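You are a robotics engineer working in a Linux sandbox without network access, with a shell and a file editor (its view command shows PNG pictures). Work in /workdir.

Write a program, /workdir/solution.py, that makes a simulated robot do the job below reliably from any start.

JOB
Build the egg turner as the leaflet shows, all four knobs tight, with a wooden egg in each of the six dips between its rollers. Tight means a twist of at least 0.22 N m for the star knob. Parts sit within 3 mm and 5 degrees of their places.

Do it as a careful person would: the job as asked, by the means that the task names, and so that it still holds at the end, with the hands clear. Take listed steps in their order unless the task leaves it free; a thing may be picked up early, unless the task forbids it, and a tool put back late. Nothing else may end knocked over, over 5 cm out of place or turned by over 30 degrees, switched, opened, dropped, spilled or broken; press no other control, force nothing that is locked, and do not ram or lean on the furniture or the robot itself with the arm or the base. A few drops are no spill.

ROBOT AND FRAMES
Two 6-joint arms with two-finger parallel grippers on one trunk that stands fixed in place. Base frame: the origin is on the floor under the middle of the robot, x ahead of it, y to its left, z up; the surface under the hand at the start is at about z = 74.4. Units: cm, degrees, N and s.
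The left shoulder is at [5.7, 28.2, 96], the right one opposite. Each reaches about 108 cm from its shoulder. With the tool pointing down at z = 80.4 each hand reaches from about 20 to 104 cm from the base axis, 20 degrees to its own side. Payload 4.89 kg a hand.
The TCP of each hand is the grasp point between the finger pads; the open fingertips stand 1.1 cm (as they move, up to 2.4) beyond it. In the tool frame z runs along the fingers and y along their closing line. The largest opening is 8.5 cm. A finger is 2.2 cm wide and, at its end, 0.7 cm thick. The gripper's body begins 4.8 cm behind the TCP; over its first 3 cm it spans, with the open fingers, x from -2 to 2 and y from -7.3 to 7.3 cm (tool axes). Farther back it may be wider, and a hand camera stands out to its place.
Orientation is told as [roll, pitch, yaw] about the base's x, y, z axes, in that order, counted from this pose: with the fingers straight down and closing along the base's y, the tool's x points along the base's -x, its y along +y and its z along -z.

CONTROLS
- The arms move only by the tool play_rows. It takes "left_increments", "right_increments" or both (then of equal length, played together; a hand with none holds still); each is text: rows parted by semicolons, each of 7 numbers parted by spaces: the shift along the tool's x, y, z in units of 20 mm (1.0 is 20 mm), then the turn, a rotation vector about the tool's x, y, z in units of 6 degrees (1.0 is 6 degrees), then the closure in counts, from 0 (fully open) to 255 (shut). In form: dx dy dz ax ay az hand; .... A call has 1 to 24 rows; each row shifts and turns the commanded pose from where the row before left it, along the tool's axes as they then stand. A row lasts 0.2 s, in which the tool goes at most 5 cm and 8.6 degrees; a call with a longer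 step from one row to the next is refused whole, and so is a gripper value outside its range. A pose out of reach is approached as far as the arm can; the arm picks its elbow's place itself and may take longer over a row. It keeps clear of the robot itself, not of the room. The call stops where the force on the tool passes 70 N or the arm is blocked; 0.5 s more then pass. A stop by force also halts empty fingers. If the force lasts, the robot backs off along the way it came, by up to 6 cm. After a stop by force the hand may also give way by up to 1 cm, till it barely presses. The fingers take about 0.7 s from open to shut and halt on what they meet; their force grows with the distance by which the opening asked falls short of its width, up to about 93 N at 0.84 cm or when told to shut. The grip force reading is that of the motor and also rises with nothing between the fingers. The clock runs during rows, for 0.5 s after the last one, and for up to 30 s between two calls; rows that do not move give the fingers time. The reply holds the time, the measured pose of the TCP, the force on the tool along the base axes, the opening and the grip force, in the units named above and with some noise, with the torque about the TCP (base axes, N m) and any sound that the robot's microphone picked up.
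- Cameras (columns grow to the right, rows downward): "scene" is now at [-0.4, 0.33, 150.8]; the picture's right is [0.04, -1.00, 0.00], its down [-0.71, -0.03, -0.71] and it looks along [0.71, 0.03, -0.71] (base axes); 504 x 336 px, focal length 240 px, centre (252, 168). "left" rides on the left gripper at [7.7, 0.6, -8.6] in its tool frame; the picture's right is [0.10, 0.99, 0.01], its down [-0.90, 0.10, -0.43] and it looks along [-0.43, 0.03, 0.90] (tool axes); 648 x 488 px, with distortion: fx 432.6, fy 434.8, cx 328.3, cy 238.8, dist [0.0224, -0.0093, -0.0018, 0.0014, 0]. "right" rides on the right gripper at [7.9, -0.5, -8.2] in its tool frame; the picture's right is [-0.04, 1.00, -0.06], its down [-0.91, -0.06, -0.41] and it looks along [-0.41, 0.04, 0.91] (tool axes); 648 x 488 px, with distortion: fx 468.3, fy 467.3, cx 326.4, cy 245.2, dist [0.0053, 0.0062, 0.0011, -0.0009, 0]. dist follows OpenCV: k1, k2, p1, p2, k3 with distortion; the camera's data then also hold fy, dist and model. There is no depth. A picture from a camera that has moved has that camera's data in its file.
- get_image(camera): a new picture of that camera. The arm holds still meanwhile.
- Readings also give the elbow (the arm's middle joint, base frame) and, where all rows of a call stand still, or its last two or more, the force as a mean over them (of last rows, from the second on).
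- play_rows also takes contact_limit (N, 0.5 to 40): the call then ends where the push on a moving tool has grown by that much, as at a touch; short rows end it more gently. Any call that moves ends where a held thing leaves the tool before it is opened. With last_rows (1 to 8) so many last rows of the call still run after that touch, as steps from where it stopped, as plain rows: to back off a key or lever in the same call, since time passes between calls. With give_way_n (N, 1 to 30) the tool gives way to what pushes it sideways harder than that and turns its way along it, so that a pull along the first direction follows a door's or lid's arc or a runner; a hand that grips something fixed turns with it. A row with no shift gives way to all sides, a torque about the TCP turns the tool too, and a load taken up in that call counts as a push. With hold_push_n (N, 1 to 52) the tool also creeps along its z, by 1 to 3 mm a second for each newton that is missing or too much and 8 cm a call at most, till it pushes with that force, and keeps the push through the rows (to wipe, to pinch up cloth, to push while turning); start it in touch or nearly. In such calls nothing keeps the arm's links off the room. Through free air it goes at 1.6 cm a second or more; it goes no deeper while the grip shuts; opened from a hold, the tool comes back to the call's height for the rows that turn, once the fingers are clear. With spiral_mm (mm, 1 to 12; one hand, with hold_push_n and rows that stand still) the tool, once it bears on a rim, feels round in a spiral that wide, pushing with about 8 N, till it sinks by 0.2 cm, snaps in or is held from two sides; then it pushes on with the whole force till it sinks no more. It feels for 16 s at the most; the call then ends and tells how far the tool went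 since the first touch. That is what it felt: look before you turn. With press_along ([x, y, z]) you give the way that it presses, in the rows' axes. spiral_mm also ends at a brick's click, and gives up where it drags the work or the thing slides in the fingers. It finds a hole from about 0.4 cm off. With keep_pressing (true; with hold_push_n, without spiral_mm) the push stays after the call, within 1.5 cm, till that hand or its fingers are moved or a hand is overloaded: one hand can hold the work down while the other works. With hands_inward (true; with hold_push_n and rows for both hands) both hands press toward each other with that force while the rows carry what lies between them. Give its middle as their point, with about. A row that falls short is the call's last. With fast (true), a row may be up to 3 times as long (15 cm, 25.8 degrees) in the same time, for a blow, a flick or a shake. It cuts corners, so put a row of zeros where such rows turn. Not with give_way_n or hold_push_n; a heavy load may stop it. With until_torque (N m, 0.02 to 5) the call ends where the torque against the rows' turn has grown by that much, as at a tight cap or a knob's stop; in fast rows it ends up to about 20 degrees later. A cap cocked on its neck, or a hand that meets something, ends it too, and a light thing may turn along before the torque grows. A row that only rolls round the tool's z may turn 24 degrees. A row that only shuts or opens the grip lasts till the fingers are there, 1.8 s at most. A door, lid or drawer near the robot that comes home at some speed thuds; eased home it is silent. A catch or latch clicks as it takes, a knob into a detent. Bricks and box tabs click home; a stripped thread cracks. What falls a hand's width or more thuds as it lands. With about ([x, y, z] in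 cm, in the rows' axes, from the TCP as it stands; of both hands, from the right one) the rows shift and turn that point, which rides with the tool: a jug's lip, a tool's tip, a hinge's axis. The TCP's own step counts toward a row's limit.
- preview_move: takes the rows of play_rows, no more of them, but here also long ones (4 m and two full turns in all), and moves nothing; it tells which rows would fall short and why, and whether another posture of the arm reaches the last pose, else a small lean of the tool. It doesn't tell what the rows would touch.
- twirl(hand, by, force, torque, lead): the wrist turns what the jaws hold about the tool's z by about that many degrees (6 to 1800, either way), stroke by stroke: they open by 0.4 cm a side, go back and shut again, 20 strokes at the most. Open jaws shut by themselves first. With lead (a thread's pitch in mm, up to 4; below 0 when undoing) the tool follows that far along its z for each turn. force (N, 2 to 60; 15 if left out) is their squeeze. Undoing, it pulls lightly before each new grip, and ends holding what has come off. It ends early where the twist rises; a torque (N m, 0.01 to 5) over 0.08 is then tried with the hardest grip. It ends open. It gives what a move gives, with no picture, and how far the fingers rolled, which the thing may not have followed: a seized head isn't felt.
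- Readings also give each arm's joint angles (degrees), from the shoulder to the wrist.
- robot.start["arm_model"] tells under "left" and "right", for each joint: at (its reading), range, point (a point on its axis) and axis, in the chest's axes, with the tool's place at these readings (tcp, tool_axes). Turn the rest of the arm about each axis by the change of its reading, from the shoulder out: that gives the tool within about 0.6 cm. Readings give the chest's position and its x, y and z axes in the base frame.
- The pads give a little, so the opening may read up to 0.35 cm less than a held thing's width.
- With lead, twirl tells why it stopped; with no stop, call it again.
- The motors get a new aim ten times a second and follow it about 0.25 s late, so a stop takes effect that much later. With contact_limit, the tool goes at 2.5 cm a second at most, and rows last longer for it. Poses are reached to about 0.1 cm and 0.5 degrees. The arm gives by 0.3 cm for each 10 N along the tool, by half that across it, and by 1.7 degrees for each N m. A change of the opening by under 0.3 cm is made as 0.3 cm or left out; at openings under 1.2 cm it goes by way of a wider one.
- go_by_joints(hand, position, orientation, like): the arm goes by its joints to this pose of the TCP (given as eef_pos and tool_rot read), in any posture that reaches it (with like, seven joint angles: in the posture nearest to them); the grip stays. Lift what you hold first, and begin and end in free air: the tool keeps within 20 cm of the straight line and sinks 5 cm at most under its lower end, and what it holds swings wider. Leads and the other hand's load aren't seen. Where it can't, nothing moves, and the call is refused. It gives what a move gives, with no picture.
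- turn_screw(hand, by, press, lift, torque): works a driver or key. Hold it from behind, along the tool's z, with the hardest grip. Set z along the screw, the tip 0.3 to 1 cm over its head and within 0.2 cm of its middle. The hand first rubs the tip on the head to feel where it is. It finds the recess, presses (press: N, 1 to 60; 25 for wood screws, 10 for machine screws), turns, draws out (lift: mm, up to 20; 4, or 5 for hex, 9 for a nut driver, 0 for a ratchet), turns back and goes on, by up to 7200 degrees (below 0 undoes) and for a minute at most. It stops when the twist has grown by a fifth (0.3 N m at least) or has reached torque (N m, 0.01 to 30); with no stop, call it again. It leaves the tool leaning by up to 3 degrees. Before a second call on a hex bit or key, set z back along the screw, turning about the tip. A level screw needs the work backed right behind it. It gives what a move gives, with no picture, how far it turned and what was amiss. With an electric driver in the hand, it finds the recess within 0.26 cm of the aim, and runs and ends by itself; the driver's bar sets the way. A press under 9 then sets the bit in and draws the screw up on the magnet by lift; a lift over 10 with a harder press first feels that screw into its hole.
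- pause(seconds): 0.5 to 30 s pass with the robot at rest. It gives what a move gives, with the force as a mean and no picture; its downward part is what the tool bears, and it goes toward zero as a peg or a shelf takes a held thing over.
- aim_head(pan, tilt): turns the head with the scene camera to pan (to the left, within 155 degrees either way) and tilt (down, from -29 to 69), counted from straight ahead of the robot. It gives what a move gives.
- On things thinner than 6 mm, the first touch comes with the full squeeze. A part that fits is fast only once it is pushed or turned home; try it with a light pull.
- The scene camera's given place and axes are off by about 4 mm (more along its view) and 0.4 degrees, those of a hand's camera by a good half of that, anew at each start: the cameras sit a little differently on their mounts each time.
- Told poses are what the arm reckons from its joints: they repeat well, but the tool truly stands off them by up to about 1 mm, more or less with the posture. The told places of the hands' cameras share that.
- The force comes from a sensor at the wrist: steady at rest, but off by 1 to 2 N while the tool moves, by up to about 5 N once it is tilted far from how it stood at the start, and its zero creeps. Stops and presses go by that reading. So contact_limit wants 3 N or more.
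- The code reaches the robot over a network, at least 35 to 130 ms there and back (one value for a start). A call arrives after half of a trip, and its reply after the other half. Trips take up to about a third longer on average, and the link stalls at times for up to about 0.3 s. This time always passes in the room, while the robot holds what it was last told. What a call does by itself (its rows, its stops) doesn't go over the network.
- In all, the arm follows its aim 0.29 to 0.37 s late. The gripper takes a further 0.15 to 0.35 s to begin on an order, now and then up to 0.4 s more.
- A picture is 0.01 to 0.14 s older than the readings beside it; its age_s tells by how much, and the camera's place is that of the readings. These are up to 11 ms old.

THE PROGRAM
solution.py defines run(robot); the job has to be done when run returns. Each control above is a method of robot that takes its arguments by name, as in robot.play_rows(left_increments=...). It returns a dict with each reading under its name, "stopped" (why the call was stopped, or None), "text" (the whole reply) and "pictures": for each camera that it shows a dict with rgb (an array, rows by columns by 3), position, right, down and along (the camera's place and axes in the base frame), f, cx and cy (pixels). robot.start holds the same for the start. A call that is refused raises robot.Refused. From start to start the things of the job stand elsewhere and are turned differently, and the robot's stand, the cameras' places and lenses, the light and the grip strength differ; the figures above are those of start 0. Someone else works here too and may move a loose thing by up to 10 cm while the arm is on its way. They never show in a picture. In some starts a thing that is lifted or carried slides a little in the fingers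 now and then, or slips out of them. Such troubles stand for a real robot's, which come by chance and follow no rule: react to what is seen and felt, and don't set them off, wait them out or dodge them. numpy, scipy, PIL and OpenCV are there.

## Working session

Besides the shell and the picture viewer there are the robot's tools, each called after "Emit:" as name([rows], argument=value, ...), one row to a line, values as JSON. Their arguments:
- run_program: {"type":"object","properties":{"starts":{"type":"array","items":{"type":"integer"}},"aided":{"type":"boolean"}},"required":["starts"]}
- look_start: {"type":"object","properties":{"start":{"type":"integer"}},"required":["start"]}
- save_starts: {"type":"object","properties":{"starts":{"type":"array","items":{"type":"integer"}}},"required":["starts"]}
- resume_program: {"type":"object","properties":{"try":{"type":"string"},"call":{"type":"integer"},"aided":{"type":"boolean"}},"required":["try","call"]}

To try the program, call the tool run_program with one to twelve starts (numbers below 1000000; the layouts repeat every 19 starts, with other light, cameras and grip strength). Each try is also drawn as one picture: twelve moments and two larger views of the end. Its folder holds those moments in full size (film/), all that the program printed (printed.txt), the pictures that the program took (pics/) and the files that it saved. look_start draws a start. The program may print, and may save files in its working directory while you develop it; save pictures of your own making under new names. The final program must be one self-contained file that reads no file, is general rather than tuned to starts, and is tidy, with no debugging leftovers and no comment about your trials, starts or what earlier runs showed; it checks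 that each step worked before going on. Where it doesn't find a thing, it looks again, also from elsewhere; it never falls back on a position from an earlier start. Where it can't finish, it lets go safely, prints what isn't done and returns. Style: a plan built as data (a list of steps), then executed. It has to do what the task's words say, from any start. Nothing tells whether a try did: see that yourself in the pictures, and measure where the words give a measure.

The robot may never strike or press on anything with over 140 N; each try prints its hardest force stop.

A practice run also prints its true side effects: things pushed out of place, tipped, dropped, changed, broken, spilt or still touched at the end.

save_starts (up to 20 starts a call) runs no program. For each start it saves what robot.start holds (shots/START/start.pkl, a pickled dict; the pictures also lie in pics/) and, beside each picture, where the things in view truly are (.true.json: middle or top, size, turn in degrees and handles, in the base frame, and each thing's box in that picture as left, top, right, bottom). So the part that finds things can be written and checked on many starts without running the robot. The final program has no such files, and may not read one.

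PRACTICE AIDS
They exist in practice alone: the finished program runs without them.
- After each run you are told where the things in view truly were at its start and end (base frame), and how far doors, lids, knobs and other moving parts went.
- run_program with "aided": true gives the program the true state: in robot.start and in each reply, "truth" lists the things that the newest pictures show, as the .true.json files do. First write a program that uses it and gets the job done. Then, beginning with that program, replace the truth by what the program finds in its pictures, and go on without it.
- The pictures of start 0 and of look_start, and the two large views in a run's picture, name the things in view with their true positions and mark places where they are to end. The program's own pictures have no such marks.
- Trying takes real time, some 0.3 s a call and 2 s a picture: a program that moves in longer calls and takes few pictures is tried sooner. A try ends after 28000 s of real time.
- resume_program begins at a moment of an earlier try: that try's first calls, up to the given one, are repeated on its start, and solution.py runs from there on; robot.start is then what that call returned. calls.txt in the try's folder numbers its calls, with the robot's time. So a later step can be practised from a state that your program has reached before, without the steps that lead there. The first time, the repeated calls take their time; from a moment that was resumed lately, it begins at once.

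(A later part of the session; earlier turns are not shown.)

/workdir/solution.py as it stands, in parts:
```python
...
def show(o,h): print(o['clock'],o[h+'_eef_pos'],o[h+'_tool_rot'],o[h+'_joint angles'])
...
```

View /workdir/tmp/a.png

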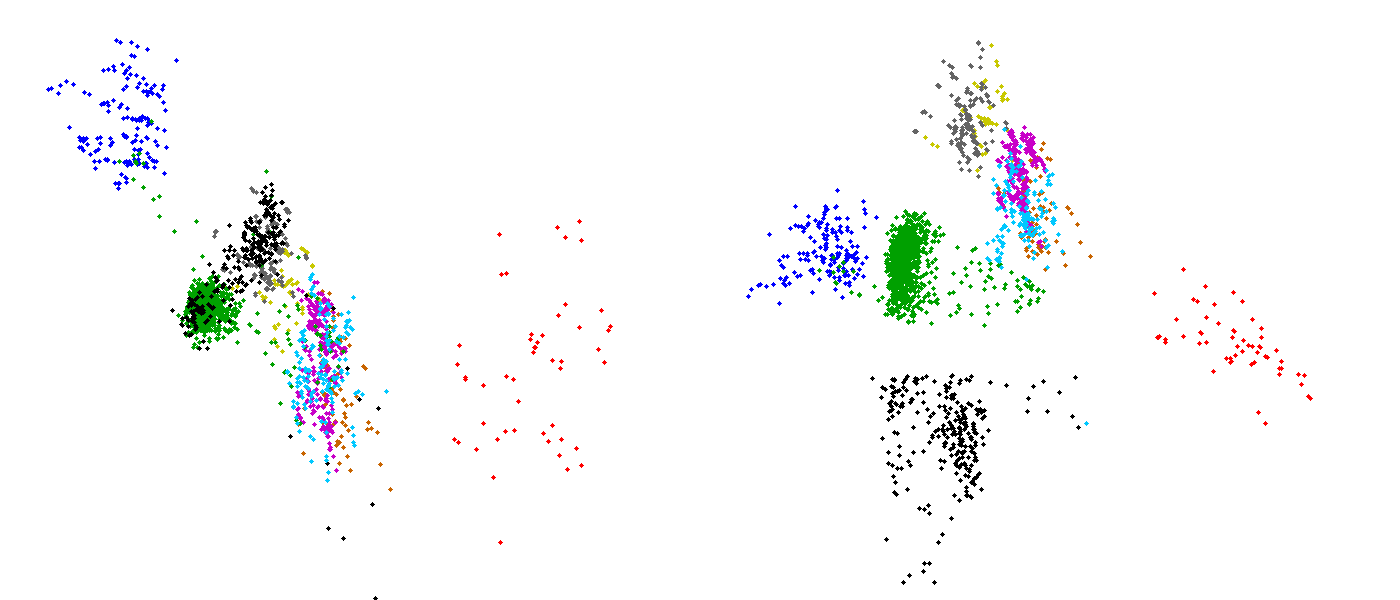

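```bash
cd /workdir; cat > src/00_head.py <<'E'
"""Build the egg turner from its leaflet and lay a wooden egg in each dip.

The parts are found with the hand cameras, by colour first and then by fitting
edge models. PLAN, at the end of the file, lists the steps in the leaflet's order.
Units are cm, degrees and N; a pose is a 4 x 4 matrix in the base frame.
"""
import itertools
from dataclasses import dataclass, field

import cv2
import numpy as np
from scipy.spatial import ConvexHull
from scipy.spatial.transform import Rotation


class Trouble(Exception):
    """A step did not go as it should."""


# ---------------------------------------------------------------- poses

def shift(x=0.0, y=0.0, z=0.0):
    pose = np.eye(4)
    pose[:3, 3] = x, y, z
    return pose


def turn(roll=0.0, pitch=0.0, yaw=0.0):
    pose = np.eye(4)
    pose[:3, :3] = Rotation.from_euler("xyz", [roll, pitch, yaw], degrees=True).as_matrix()
    return pose


def twist(step):
    """The pose made of a shift and a rotation vector (six numbers)."""
    pose = shift(*step[:3])
    pose[:3, :3] = Rotation.from_rotvec(step[3:6], degrees=True).as_matrix()
    return pose


def rotation_vector(pose):
    return Rotation.from_matrix(pose[:3, :3]).as_rotvec(degrees=True)


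def inv(pose):
    return np.linalg.inv(pose)


def carry(pose, points):
    return np.asarray(points, float) @ pose[:3, :3].T + pose[:3, 3]


def place_of(pose):
    return pose[:3, 3].copy()


def yaw_of(pose):
    return np.degrees(np.arctan2(pose[1, 0], pose[0, 0]))


def tilt_of(pose):
    return np.degrees(np.arccos(np.clip(pose[2, 2], -1, 1)))


def raised(pose, by):
    return shift(z=by) @ pose


def at_height(pose, z):
    return raised(pose, z - pose[2, 3])


def apart(a, b):
    """The level distance between two poses."""
    return np.hypot(*(a[:2, 3] - b[:2, 3]))


def wrap(angle, period=360.0):
    return (angle + period / 2) % period - period / 2


def unit(vectors):
    vectors = np.asarray(vectors, float)
    return vectors / (np.linalg.norm(vectors, axis=-1, keepdims=True) + 1e-12)


DOWN = np.diag([-1.0, 1.0, -1.0, 1.0])  # the tool at roll = pitch = yaw = 0


E
cat > src/10_shapes.py <<'E'
# ---------------------------------------------------------------- edge models

TABLE, PALE, WOOD, BLUE, RED, BLACK, PLAIN, BORE = range(8)  # the tones of surfaces


@dataclass
class Shape:
    """Points on a thing's edges, and convex solids that hide what is behind them.

    A row of edges holds a point, its tangent, the normals of its two faces, whether
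    the edge also shows when both faces are in view, and the first face's tone.
    """
    edges: np.ndarray = field(default_factory=lambda: np.zeros((0, 14)))
    solids: list = field(default_factory=list)

    def __add__(self, other):
        return Shape(np.vstack([self.edges, other.edges]), self.solids + other.solids)

    def moved(self, pose, scale=1.0):
        edges = self.edges.copy()
        edges[:, :3] = carry(pose, scale * edges[:, :3])
        for k in (3, 6, 9):
            edges[:, k:k + 3] = edges[:, k:k + 3] @ pose[:3, :3].T
        return Shape(edges, [ConvexHull(carry(pose, scale * s.points)) for s in self.solids])

    def bulk(self):
        return Shape(solids=self.solids)

    def seen_from(self, eye):
        """The edges that show from a point."""
        sight = eye - self.edges[:, :3]
        first = (sight * self.edges[:, 6:9]).sum(1) > 0
        second = (sight * self.edges[:, 9:12]).sum(1) > 0
        edges = self.edges[(first != second) | (first & (self.edges[:, 12] > 0))]
        for solid in self.solids:
            normals, offsets = solid.equations[:, :3], solid.equations[:, 3] + 0.04
            start, end = edges[:, :3] @ normals.T + offsets, normals @ eye + offsets
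            cut = start / (start - end + 1e-12)
            enters = np.where(start > end, cut, 0).max(1).clip(0)
            leaves = np.where(start < end, cut, 1).min(1).clip(None, 1)
            edges = edges[enters >= leaves]
        return edges


def edge(a, b, first, second, crease, tone, spacing=0.4):
    a, b = np.array(a, float), np.array(b, float)
    count = max(1, int(np.linalg.norm(b - a) / spacing + 0.37))
    return [[*(a + (b - a) * (k + 0.5) / count), *unit(b - a), *first, *second, crease, tone]
            for k in range(count)]


def block(x0, x1, y0, y1, z0, z1):
    return Shape(solids=[ConvexHull(list(itertools.product((x0, x1), (y0, y1), (z0, z1))))])


def prism(outline, low, high, tone, crease=False, top_only=False):
    """The edges of an anticlockwise outline drawn out along z."""
    corners = np.array(outline, float)
    ahead = unit(np.roll(corners, -1, 0) - corners)
    sides = np.c_[ahead[:, 1], -ahead[:, 0], np.zeros(len(ahead))]
    rows = []
    for k, (a, b) in enumerate(zip(corners, np.roll(corners, -1, 0))):
        rows += edge([*a, high], [*b, high], (0, 0, 1), sides[k], crease, tone)
        if not top_only:
            rows += edge([*a, low], [*b, low], sides[k], (0, 0, -1), False, tone)
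            if np.cross(sides[k - 1], sides[k])[2] > 0:
                rows += edge([*a, low], [*a, high], sides[k - 1], sides[k], False, tone)
    return Shape(np.array(rows))


def oblong(x, y):
    return [(-x, -y), (x, -y), (x, y), (-x, y)]


def ring(count, phase=0.0):
    angles = (np.arange(count) + phase) * 2 * np.pi / count
    return np.c_[np.cos(angles), np.sin(angles)]


def lathe(profile, tone, facets=36):
    """A thing turned about z; the profile lists (z, radius) upward."""
    rows, solids = [], []
    spokes, before, after = ring(facets), ring(facets, -0.5), ring(facets, 0.5)
    for (z0, r0), (z1, r1) in zip(profile, profile[1:]):
        out, up = unit([z1 - z0, r0 - r1])
        for spoke, a, b in zip(spokes, before, after):
            rows += edge([*(r0 * spoke), z0], [*(r1 * spoke), z1],
                         [*(out * a), up], [*(out * b), up], False, tone)
        solids.append(ConvexHull([[*(r * s), z] for z, r in ((z0, r0), (z1, r1)) for s in ring(12)]))
    for (z, r), (z1, r1), way in ((profile[0], profile[1], -1), (profile[-1], profile[-2], 1)):
        out, up = unit([abs(z1 - z), way * (r1 - r)])
        for x, y in ring(int(8 + 10 * r)):
            rows.append([r * x, r * y, z, -y, x, 0, 0, 0, way, out * x, out * y, up, False, tone])
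    return Shape(np.array(rows), solids)


def bore(x, z, radius):
    """The rim of an upright hole."""
    return Shape(np.array([[x + radius * c, radius * s, z, -s, c, 0, 0, 0, 1, c, s, 0, True, BORE]
                           for c, s in ring(20)]))


E
cat > src/20_vision.py <<'E'
# ---------------------------------------------------------------- pictures

def ramp(values, zero, one):
    return np.clip((values - zero) / (one - zero), 0, 1)


def tip_length(opening):
    """How far the fingertips stand beyond the TCP."""
    return np.sqrt(5.7 ** 2 - (opening / 2 - 0.63) ** 2) - 3.3


def finger_solids(opening):
    """Corner points of the fingers and their links, in the tool frame."""
    half, tip = opening / 2, tip_length(opening)
    pad = [(half - 0.1, tip + 0.1), (half + 0.8, tip + 0.1), (half + 1.8, tip - 1.0),
           (half + 2.0, tip - 4.0), (half - 0.1, tip - 4.0)]
    link = [(half - 0.1, tip - 3.6), (half + 3.4, tip - 3.6), (half + 4.5, -7.0), (0.3, -7.0)]
    return [np.array([(x, side * y, z) for x in (-width, width) for y, z in outline])
            for side in (-1, 1) for outline, width in ((pad, 1.3), (link, 2.1))]


@dataclass
class Camera:
    """What is learnt about a hand's camera: its true seat, and the table's colour in it."""
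    seat: np.ndarray = field(default_factory=lambda: np.eye(4))
    table: np.ndarray = None


class View:
    """A picture from a hand's camera."""

    def __init__(self, picture, camera, tool, opening):
        self.camera, self.tool = camera, tool
        self.told = shift(*picture["position"])
        self.told[:3, :3] = np.array([picture[k] for k in ("right", "down", "along")]).T
        self.focal = np.array([picture["f"], picture.get("fy", picture["f"])])
        self.centre = np.array([picture["cx"], picture["cy"]])
        self.distortion = np.array(picture.get("dist", np.zeros(5)))
        self.rgb = cv2.GaussianBlur(np.asarray(picture["rgb"], np.float32), (0, 0), 0.7)
        self.clear = np.zeros(self.rgb.shape[:2], np.float32)
        self.clear[3:-3, 3:-3] = 1
        self.cover(carry(tool, points) for points in finger_solids(opening))
        self._tones = None

    @property
    def pose(self):
        return self.told @ self.camera.seat

    def pixels(self, points):
        """The pixels of points that are given in the camera's frame."""
        depth = np.maximum(points[..., 2], 0.3)
        x, y = (np.clip(points[..., k] / depth, -9, 9) for k in (0, 1))
        k1, k2, p1, p2, k3 = self.distortion
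        r2 = np.minimum(x * x + y * y, 1.5)
        gain = 1 + r2 * (k1 + r2 * (k2 + r2 * k3)) + 2 * (p1 * y + p2 * x)
        return np.stack([x * gain + p2 * r2, y * gain + p1 * r2], -1) * self.focal + self.centre

    def project(self, points):
        return self.pixels(carry(inv(self.pose), points))

    def cover(self, solids):
        """Leave out the pixels behind these convex sets of points."""
        for points in solids:
            hull = cv2.convexHull(self.project(points).round().astype(np.int32))
            cv2.fillConvexPoly(self.clear, hull, 0)
            cv2.polylines(self.clear, [hull], True, 0, 9)

    def normal_colours(self):
        """Redness, blueness and brightness of each pixel, counted from the table's."""
        logs = np.log(self.rgb + 8) - self.camera.table
        return logs[..., 0] - logs[..., 1], logs[..., 2] - logs[..., 1], logs[..., 1]

    @property
    def tones(self):
        """For each tone, how much each pixel looks like it (0 to 1)."""
        if self._tones is None:
            red, blue, light = self.normal_colours()
            is_blue = ramp(blue - red, 0.18, 0.34)
            self._tones = {
                TABLE: ramp(red, 0.14, 0.07) * (1 - is_blue) * ramp(light, -1.2, -0.8),
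                PALE: ramp(light, 0.0, 0.3) * ramp(red - blue, 0.42, 0.3) * ramp(red + blue, 0.03, 0.13)
                      * (1 - is_blue),
                WOOD: ramp(red - blue, 0.2, 0.36) * ramp(red, 0.12, 0.26) * ramp(red, 0.85, 0.7),
                BLUE: is_blue,
                RED: ramp(red, 0.55, 0.8),
                BLACK: ramp(light - 1.5 * np.clip(red + blue, 0, 0.25), -0.5, -0.8)
                       * ramp(np.abs(red - blue - 0.05), 0.35, 0.2),
                PLAIN: np.ones_like(light),
                BORE: np.ones_like(light),
            }
        return self._tones


def sample(image, pixels):
    pixels = pixels.astype(np.float32)
    return cv2.remap(image, pixels[..., 0], pixels[..., 1], cv2.INTER_LINEAR,
                     borderMode=cv2.BORDER_REPLICATE)


def match_edges(view, shape, to_camera, span):
    """Look for the shape's edges within span pixels of where they should show.

    Gives the model's points, their normals in the picture, the pixels found, and
    how sure each of them is.
    """
    edges = shape.seen_from(inv(to_camera)[:3, 3])
    points, tones = edges[:, :3], edges[:, 13]
    at = view.pixels(carry(to_camera, points))
    keep = carry(to_camera, points)[:, 2] > 1
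    if keep.any():
        keep &= sample(view.clear, at[None])[0] > 0.99
    if not keep.any():
        return np.zeros((0, 3)), np.zeros((0, 2)), np.zeros((0, 2)), np.zeros(0)
    edges, points, tones, at = edges[keep], points[keep], tones[keep], at[keep]
    along = unit(view.pixels(carry(to_camera, points + 0.02 * edges[:, 3:6])) - at)
    normal = along[:, ::-1] * [1, -1]
    outward = edges[:, 9:12] + edges[:, 6:9] * (edges[:, 12:13] == 0)
    normal *= np.sign(((view.pixels(carry(to_camera, points + 0.02 * outward)) - at) * normal).sum(1))[:, None]

    steps = np.arange(-span - 3, span + 3.1, 0.5)
    line = at[:, None] + steps[None, :, None] * normal[:, None]
    colour = sum(sample(view.rgb, line + k * along[:, None]) for k in (-1, 0, 1)) / 3
    like = np.zeros(line.shape[:2])
    for tone in np.unique(tones):
        like[tones == tone] = sample(view.tones[int(tone)], line[tones == tone])
    change = colour[:, 8:-4] - colour[:, 4:-8]
    grey = change.mean(2)
    slope = np.sqrt(grey ** 2 + 4 * ((change - grey[..., None]) ** 2).mean(2))
    inside, outside = like[:, :-12], like[:, 12:]
    fitting = inside * (1 - 0.75 * outside)
    fitting[tones == PLAIN] = 1
    fitting[tones == BORE] = grey[tones == BORE] > 0
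    fitting[tones == PALE] *= grey[tones == PALE] < 0
    peak = np.zeros(slope.shape, bool)
    peak[:, 1:-1] = (slope[:, 1:-1] >= slope[:, :-2]) & (slope[:, 1:-1] > slope[:, 2:])
    strength = peak * fitting * slope / (colour[:, 6:-6].mean(2) + 25)
    best = (strength * np.exp(-0.7 * (steps[6:-6] / span) ** 2)).argmax(1).clip(1, slope.shape[1] - 2)
    rows = np.arange(len(best))
    before, top, after = (slope[rows, best + k] for k in (-1, 0, 1))
    between = np.clip(0.25 * (before - after) / (before - 2 * top + after - 1e-6), -0.5, 0.5)
    found = at + (steps[6:-6][best] + between)[:, None] * normal
    return points, normal, found, ramp(strength[rows, best], 0.015, 0.06)


@dataclass
class Fit:
    pose: np.ndarray
    support: float   # the share of the edges in view that were found in place
    count: int       # how many were in view
    scale: float
    seat: np.ndarray


def fit_shape(shape, pose, views, slack, spans=(12, 6, 3, 2)):
    """Move the shape until its edges lie on those in the views.

    slack tells how far each unknown may be off (0 holds it): the shift and the turn
    in the shape's own axes, then its scale, then the shift and turn of the camera's seat.
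    """
    slack = np.r_[slack, np.zeros(13 - len(slack))]
    free = np.flatnonzero(slack)
    unknowns = np.zeros(13)

    def to_cameras(x):
        thing = pose @ twist(x[:6]) @ np.diag([1 + x[6]] * 3 + [1])
        seat = twist(x[7:])
        return [inv(view.pose @ seat) @ thing for view in views]

    def misses(x):
        return np.concatenate([((view.pixels(carry(to_camera, points)) - found) * normal).sum(1)
                               for view, to_camera, (points, normal, found, _)
                               in zip(views, to_cameras(x), matches)])

    for span in spans:
        matches = [match_edges(view, shape, to_camera, span)
                   for view, to_camera in zip(views, to_cameras(unknowns))]
        sure = np.concatenate([match[3] for match in matches])
        for width in (0.7, 0.4, 0.25):
            miss = misses(unknowns)
            slopes = np.array([misses(unknowns + 1e-4 * np.eye(13)[k]) - miss for k in free]) / 1e-4
            weighted = slopes * sure / (1 + (miss / (width * span + 0.2)) ** 2) ** 2
            prior = 1 / slack[free] ** 2
            unknowns[free] -= np.linalg.solve(weighted @ slopes.T + np.diag(prior),
                                              weighted @ miss + prior * unknowns[free])
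    support = (sure * ramp(np.abs(misses(unknowns)), spans[-1] + 0.5, spans[-1] / 2)).sum() / max(len(sure), 1)
    return Fit(pose @ twist(unknowns[:6]), support, len(sure), 1 + unknowns[6], twist(unknowns[7:]))


E
cat > tmp/dev.py <<'E'
import glob,pickle,json,numpy as np,cv2,sys,os,re
np.set_printoptions(precision=3,suppress=True,linewidth=170)
exec(''.join(open(f).read() for f in sorted(glob.glob('/workdir/src/*.py'))))
def pklview(run,name,cam,h):
    d=pickle.load(open(glob.glob(f'/workdir/runs/{run}*')[0]+f'/{name}.pkl','rb')); r=d['read']
    return View(d,cam,shift(*r[h+'_eef_pos'])@turn(*r[h+'_tool_rot'])@DOWN,r[h+'_grip_width'])
def draw(view,items,k=1,span=3):
    im=cv2.resize((255*(view.rgb/255)**0.8*(0.6+0.4*view.clear[...,None])).astype('u1')[:,:,::-1],None,fx=k,fy=k,interpolation=cv2.INTER_CUBIC)
    for sh,pose in items:
        T=inv(view.pose)@pose; P,n,f,w=match_edges(view,sh,T,span)
        if not len(P): continue
        for a,b,c in zip(view.pixels(carry(T,P)),f,w):
            ok=c>.5 and np.linalg.norm(a-b)<span/2
            cv2.circle(im,tuple(((a+.5)*k*8-4).round().astype(int)),8,(0,255,0) if ok else (255,0,255),-1,cv2.LINE_AA,3)
    return im[::-1,::-1].copy()
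def grid(L,c,out='a.png'):
    L=list(L)
    while len(L)%c: L.append(L[0]*0)
    cv2.imwrite('/workdir/tmp/'+out,np.vstack([np.hstack(L[i:i+c]) for i in range(0,len(L),c)]))
def dimfit(build,d0,pose,views,s,slack,spans=(6,4,3,2,2),quiet=False):
    """fit named dimensions together with the pose"""
    from scipy.optimize import least_squares
    names=list(d0); d=np.array([d0[k] for k in names],float); slack=np.array(slack,float)
    for span in spans:
        sh=build(**dict(zip(names,d))).moved(np.eye(4),s); E=sh.edges
        J=np.array([(build(**dict(zip(names,d+1e-6*e))).edges[:,:3]*s-E[:,:3])/1e-6 for e in np.eye(len(d))])
        M=[]
        for v in views:
            P,n,f,w=match_edges(v,sh,inv(v.pose)@pose,span)
            idx=np.array([np.abs(E[:,:3]-p).sum(1).argmin() for p in P],int); M.append((P,n,f,w,J[:,idx]))
        def res(x):
            T=pose@twist(x[:6]*(slack>0))
            return np.concatenate([w*((v.pixels(carry(inv(v.pose)@T,P+np.tensordot(x[6:],j,1)))-f)*n).sum(1) for v,(P,n,f,w,j) in zip(views,M)]+[x[:6]*.1,x[6:]*1])
        r=least_squares(res,np.zeros(6+len(d)),loss='cauchy',f_scale=span/4)
        pose=pose@twist(r.x[:6]*(slack>0)); d=d+r.x[6:]
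    if not quiet: print({k:round(float(v),3) for k,v in zip(names,d)},place_of(pose),round(yaw_of(pose),2),'med',np.median(np.abs(r.fun)).round(2))
    return build(**dict(zip(names,d))).moved(np.eye(4),s),pose
E
cat > tmp/f1.py <<'E'
exec(open('/workdir/tmp/dev.py').read())
def board(hy=11.4,sx=13.5,y0=-9.55,y1=6.85,sr=0.29,sh=7.2,px=6.2,pt=0.5,py=9.7,pw=1.6,ph=7.4,gap=0.7,fl=6.0):
    s=prism(oblong(16,hy),0,1.5,PALE,True,True)+block(-16,16,-hy,hy,0,1.5)
    for x in(-sx,sx):
        for y in(y0,y1): s+=lathe([(1.5,sr),(sh,sr)],PLAIN).moved(shift(x,y))
    for x in(-px,px):
        o=[(-pw,1.5),(pw,1.5),(pw,ph),(gap+.2,ph),(gap,ph-.25),(gap,fl),(-gap,fl),(-gap,ph-.25),(-gap-.2,ph),(-pw,ph)]
        s+=(prism(o,-pt,pt,PLAIN)+block(-pw,pw,1.5,fl,-pt,pt)+block(-pw,-gap,1.5,ph,-pt,pt)+block(gap,pw,1.5,ph,-pt,pt)).moved(shift(x,py)@turn(90,0,90))
    return s
out=[];cams={}
for h,c in(('left','L'),('right','R')):
    cam=Camera(); V=[pklview('008',f'{c}{i}',cam,h) for i in range(8)]
    g=np.log(V[0].rgb.reshape(-1,3)+8); g=g[(g[:,0]<g[:,1]-.05)&(g[:,2]<g[:,1]-.1)]; cam.table=np.median(g,0)
    pose=shift(85.4,1,74.4)@turn(yaw=-97); s=.971
    for it in range(2):
        f=fit_shape(board().moved(np.eye(4),s),pose,V,[1,1,1,0,0,3,.05,.3,.3,.3,.4,.4,.4]); pose=f.pose; s*=f.scale; cam.seat=cam.seat@f.seat
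    print(h,place_of(pose),yaw_of(pose),s,f.support,place_of(cam.seat),rotation_vector(cam.seat))
    import inspect
    d0={k:v.default for k,v in inspect.signature(board).parameters.items()}
    sh,pose=dimfit(board,d0,pose,V,s,[1,1,1,0,0,1])
    for v in V:
        f=fit_shape(sh,pose,[v],[1,1,1,0,0,3]); print('  ',place_of(f.pose)-place_of(pose),round(yaw_of(f.pose)-yaw_of(pose),3),round(f.support,2))
    out+=[draw(V[i],[(sh,pose)]) for i in(0,3)]; cams[h]=(cam.seat,cam.table)
grid(out,2); pickle.dump(cams,open('/workdir/tmp/cams0.pkl','wb'))
E
time python3 tmp/f1.py
```

```text
left [85.479  0.959 74.725] -96.67604412755014 0.970517008167299 0.8263837111537098 [-0.137  0.139 -0.13 ] [0.063 0.024 0.143]
{'hy': 11.394, 'sx': 13.493, 'y0': -9.704, 'y1': 6.92, 'sr': 0.298, 'sh': 6.98, 'px': 6.196, 'pt': 0.578, 'py': 9.4, 'pw': 1.373, 'ph': 7.181, 'gap': 0.708, 'fl': 5.734} [85.478  0.967 74.737] -96.67 med 0.22
   [ 0.    -0.014 -0.004] 0.031 0.98
   [ 0.009 -0.008  0.   ] -0.01 0.99
   [-0.01  -0.012 -0.01 ] -0.017 0.95
   [-0.01   0.001  0.024] -0.046 0.97
   [-0.016 -0.006 -0.044] 0.014 0.96
   [ 0.025  0.037 -0.026] 0.052 0.98
   [-0.025  0.037  0.021] 0.026 0.93
   [ 0.008  0.003 -0.024] -0.037 0.96
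right [85.439  0.985 74.66 ] -96.6273094334444 0.969878161576713 0.8433078087135798 [ 0.05   0.076 -0.301] [-0.104 -0.225 -0.104]
{'hy': 11.39, 'sx': 13.498, 'y0': -9.712, 'y1': 6.893, 'sr': 0.295, 'sh': 7.041, 'px': 6.2, 'pt': 0.573, 'py': 9.399, 'pw': 1.377, 'ph': 7.182, 'gap': 0.702, 'fl': 5.729} [85.436  0.994 74.669] -96.63 med 0.2
   [ 0.008 -0.     0.006] 0.035 0.97
   [ 0.009 -0.015 -0.03 ] 0.0 0.98
   [ 0.005  0.    -0.02 ] 0.011 0.99
   [-0.013  0.019 -0.002] -0.076 0.96
   [-0.012  0.007  0.018] 0.025 0.98
   [-0.002 -0.005  0.023] 0.03 0.98
   [-0.03   0.012  0.017] 0.051 0.93
   [-0.005  0.001 -0.031] -0.001 0.97
real	0m9.091s
user	0m10.755s
sys	0m0.256s
```

View /workdir/tmp/a.png

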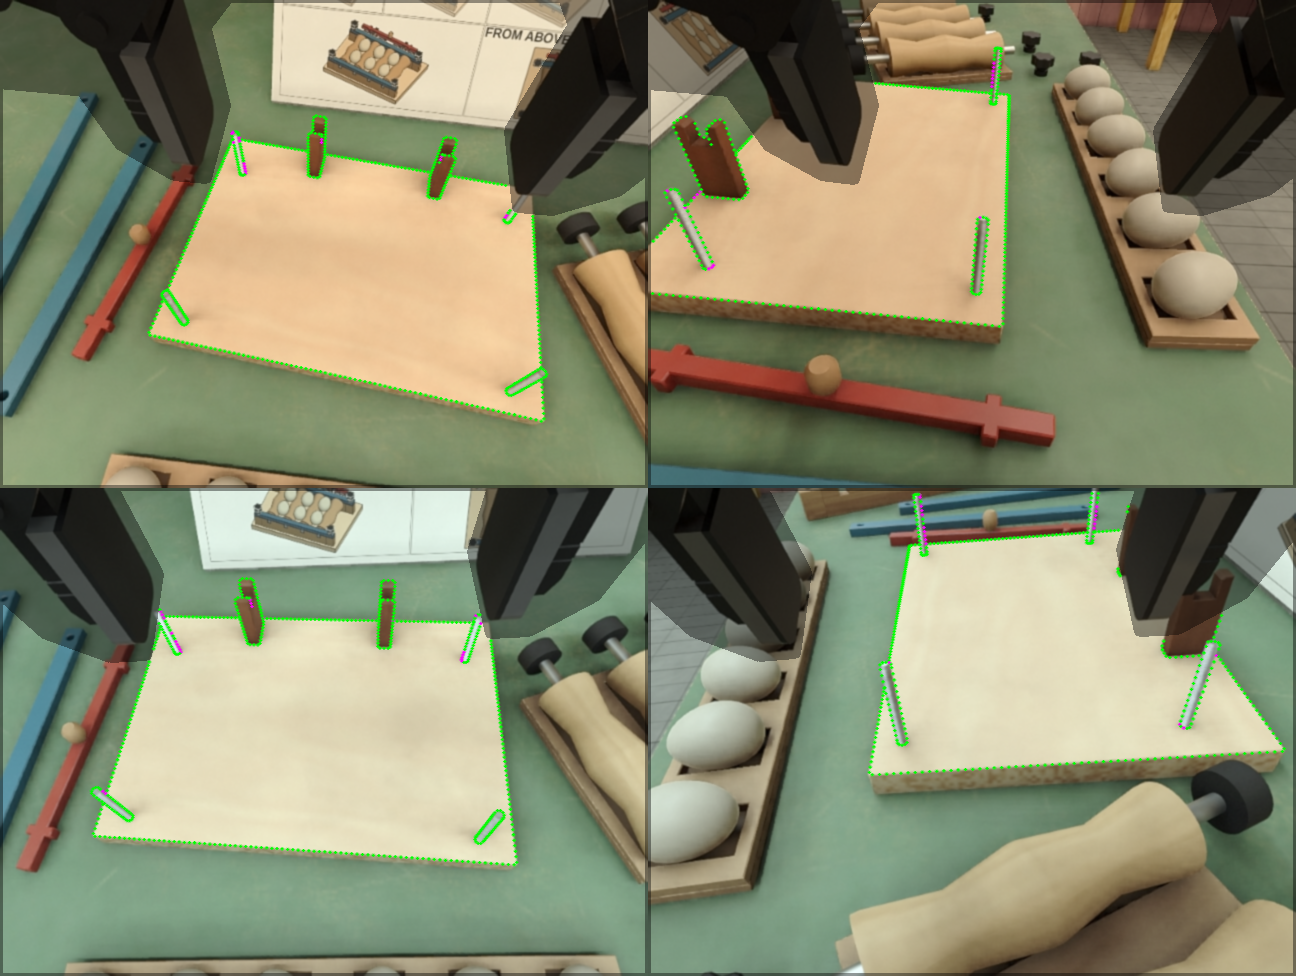

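```bash
cd /workdir; cat > tmp/f2.py <<'E'
exec(open('/workdir/tmp/dev.py').read())
import inspect
C={h:Camera(*v) for h,v in pickle.load(open('/workdir/tmp/cams0.pkl','rb')).items()}
D=lambda f:{k:v.default for k,v in inspect.signature(f).parameters.items()}
s=.9705; out=[]
def rail(L=14.8,w=.9,h=3.6,n1=3.1,n2=9.3,g=.5,fl=2.6,hx=13.5,hr=.37):
    o=[(-L,0),(L,0),(L,h)]
    for x in(n2,n1,-n1,-n2): o+=[(x+g+.2,h),(x+g,h-.25),(x+g,fl),(x-g,fl),(x-g,h-.25),(x-g-.2,h)]
    o+=[(-L,h)]
    r=prism(o,-w,w,PLAIN).moved(turn(90,0,0))+block(-L,L,-w,w,0,fl)+bore(hx,h-.1,hr)+bore(-hx,h-.1,hr)
    for a,b in zip((-12,-n2,-n1,n1,n2),(-n2,-n1,n1,n2,12)): r+=block(a+g,b-g,-w,w,0,h-.2)
    return r
def strip(L=14.8,w=.9,h=1.1,hx=13.5,hr=.37):
    return prism(oblong(L,w),0,h,BLUE)+bore(hx,h-.1,hr)+bore(-hx,h-.1,hr)
def bar(L=11.5,w=.6,h=1.2,a=7.9,b=8.7,lw=1.1,r0=.55,r1=.8,r2=.5,z1=2.3,z2=3.2):
    o=[(-L,-w),(-b,-w),(-b,-lw),(-a,-lw),(-a,-w),(a,-w),(a,-lw),(b,-lw),(b,-w),(L,-w)]
    o+=[(-x,-y) for x,y in o]
    return prism(o,0,h,RED)+block(-L,L,-w,w,0,h)+block(a,b,-lw,lw,0,h)+block(-b,-a,-lw,lw,0,h)+lathe([(h,r0),(z1,r1),(z2,r2)],WOOD)
def roller(a=-8.8,e=7.2,w=3.6,r0=2.15,r1=1.7,r2=2.15,ar=.4,w0=10,w1=12,wr=1.5):
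    return (lathe([(a,ar),(-e,ar)],PLAIN)+lathe([(-e,r0),(-w,r1),(0,r2),(w,r1),(e,r0)],WOOD)+lathe([(e,ar),(w0,ar)],PLAIN)+lathe([(w0,wr),(w1,wr)],BLACK)).moved(turn(0,90,0))
def knob(r=1.3,lobe=.12,z0=1.1,z1=2.0,br=.7):
    o=ring(36)*(r+lobe*np.cos(np.arange(36)*np.pi/3))[:,None]
    return prism(o,z0,z1,BLACK)+lathe([(z0,r-lobe),(z1,r-lobe)],BLACK).bulk()+lathe([(0,br),(z0,br)],BLACK)
def egg(a=2.65,b=1.94,k=.1):
    t=np.radians(np.linspace(-80,80,15)); return lathe(list(zip(a*np.sin(t),b*np.cos(t)*(1-k*np.sin(t)))),PALE).moved(turn(0,90,0))
def go(f,pose,h,names,slack,show):
    V=[pklview(*(('008',n) if len(n)<3 else ('005',n)),C[h],h) for n in names]
    pose=fit_shape(f().moved(np.eye(4),s),pose,V,slack).pose
    sh,pose=dimfit(f,D(f),pose,V,s,slack,spans=(8,6,4,3,2,2))
    print('   support',[round(fit_shape(sh,pose,[v],slack).support,2) for v in V])
    for i in show: out.append(draw(V[i],[(sh,pose)]))
go(rail,shift(77.3,38.6,74.4)@turn(yaw=16),'left',['rail_top','rail_1','rail_2','rail_3'],[1,1,.3,0,0,2],[1])
go(strip,shift(83.9,26,74.4)@turn(yaw=-6),'left',['bar_top','bar_1','rail_top','strip_1','strip_2'],[1,1,.3,0,0,2],[1])
go(bar,shift(85.2,21,74.4)@turn(yaw=-10),'left',['bar_top','bar_1','L3','L0','L6'],[1,1,.3,0,0,2],[2])
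go(roller,shift(86.2,-39.2,77.1)@turn(yaw=17)@shift(-1.4),'right',['roll_1','roll_2','roll_3'],[1,1,.3,0,0,2],[1])
go(knob,shift(67.2,-23.9,74.4)@turn(yaw=-10),'right',['knob_top','knob_1','egg_top','egg_1','roll_2'],[1,1,0,0,0,20],[1])
go(egg,shift(63.8,-15,76.9)@turn(yaw=2),'right',['knob_top','knob_1','egg_top','egg_1'],[1,1,.3,0,5,20],[2])
grid(out,3)
E
time python3 tmp/f2.py
```

```text
{'L': 14.8, 'w': 0.896, 'h': 3.526, 'n1': 3.134, 'n2': 9.289, 'g': 0.571, 'fl': 2.319, 'hx': 13.518, 'hr': 0.372} [77.343 38.545 74.505] 16.05 med 0.24
   support [np.float64(0.98), np.float64(0.99), np.float64(0.99), np.float64(0.99)]
{'L': 14.767, 'w': 0.839, 'h': 1.078, 'hx': 13.504, 'hr': 0.371} [83.935 26.015 74.503] -5.93 med 0.32
   support [np.float64(0.87), np.float64(0.98), np.float64(0.99), np.float64(1.0), np.float64(0.99)]
{'L': 11.484, 'w': 0.583, 'h': 1.081, 'a': 8.058, 'b': 8.794, 'lw': 1.075, 'r0': 0.473, 'r1': 1.039, 'r2': 0.457, 'z1': 2.427, 'z2': 3.185} [85.233 20.9   74.52 ] -10.48 med 0.23
   support [np.float64(1.0), np.float64(0.98), np.float64(0.99), np.float64(1.0), np.float64(0.95)]
{'a': -9.191, 'e': 6.978, 'w': 3.38, 'r0': 2.253, 'r1': 1.608, 'r2': 2.237, 'ar': 0.489, 'w0': 9.993, 'w1': 11.542, 'wr': 1.59} [ 85.108 -39.535  77.067] 17.25 med 0.31
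   support [np.float64(0.89), np.float64(0.98), np.float64(0.9)]
{'r': 1.352, 'lobe': 0.146, 'z0': 1.325, 'z1': 2.367, 'br': 0.856} [ 67.283 -23.885  74.4  ] -10.39 med 0.35
   support [np.float64(1.0), np.float64(0.86), np.float64(0.88), np.float64(0.88), np.float64(0.9)]
{'a': 2.613, 'b': 1.994, 'k': 0.106} [ 63.834 -15.023  76.909] 1.61 med 0.0
   support [np.float64(0.35), np.float64(0.33), np.float64(0.48), np.float64(0.38)]
real	0m5.417s
user	0m7.399s
sys	0m0.088s
```

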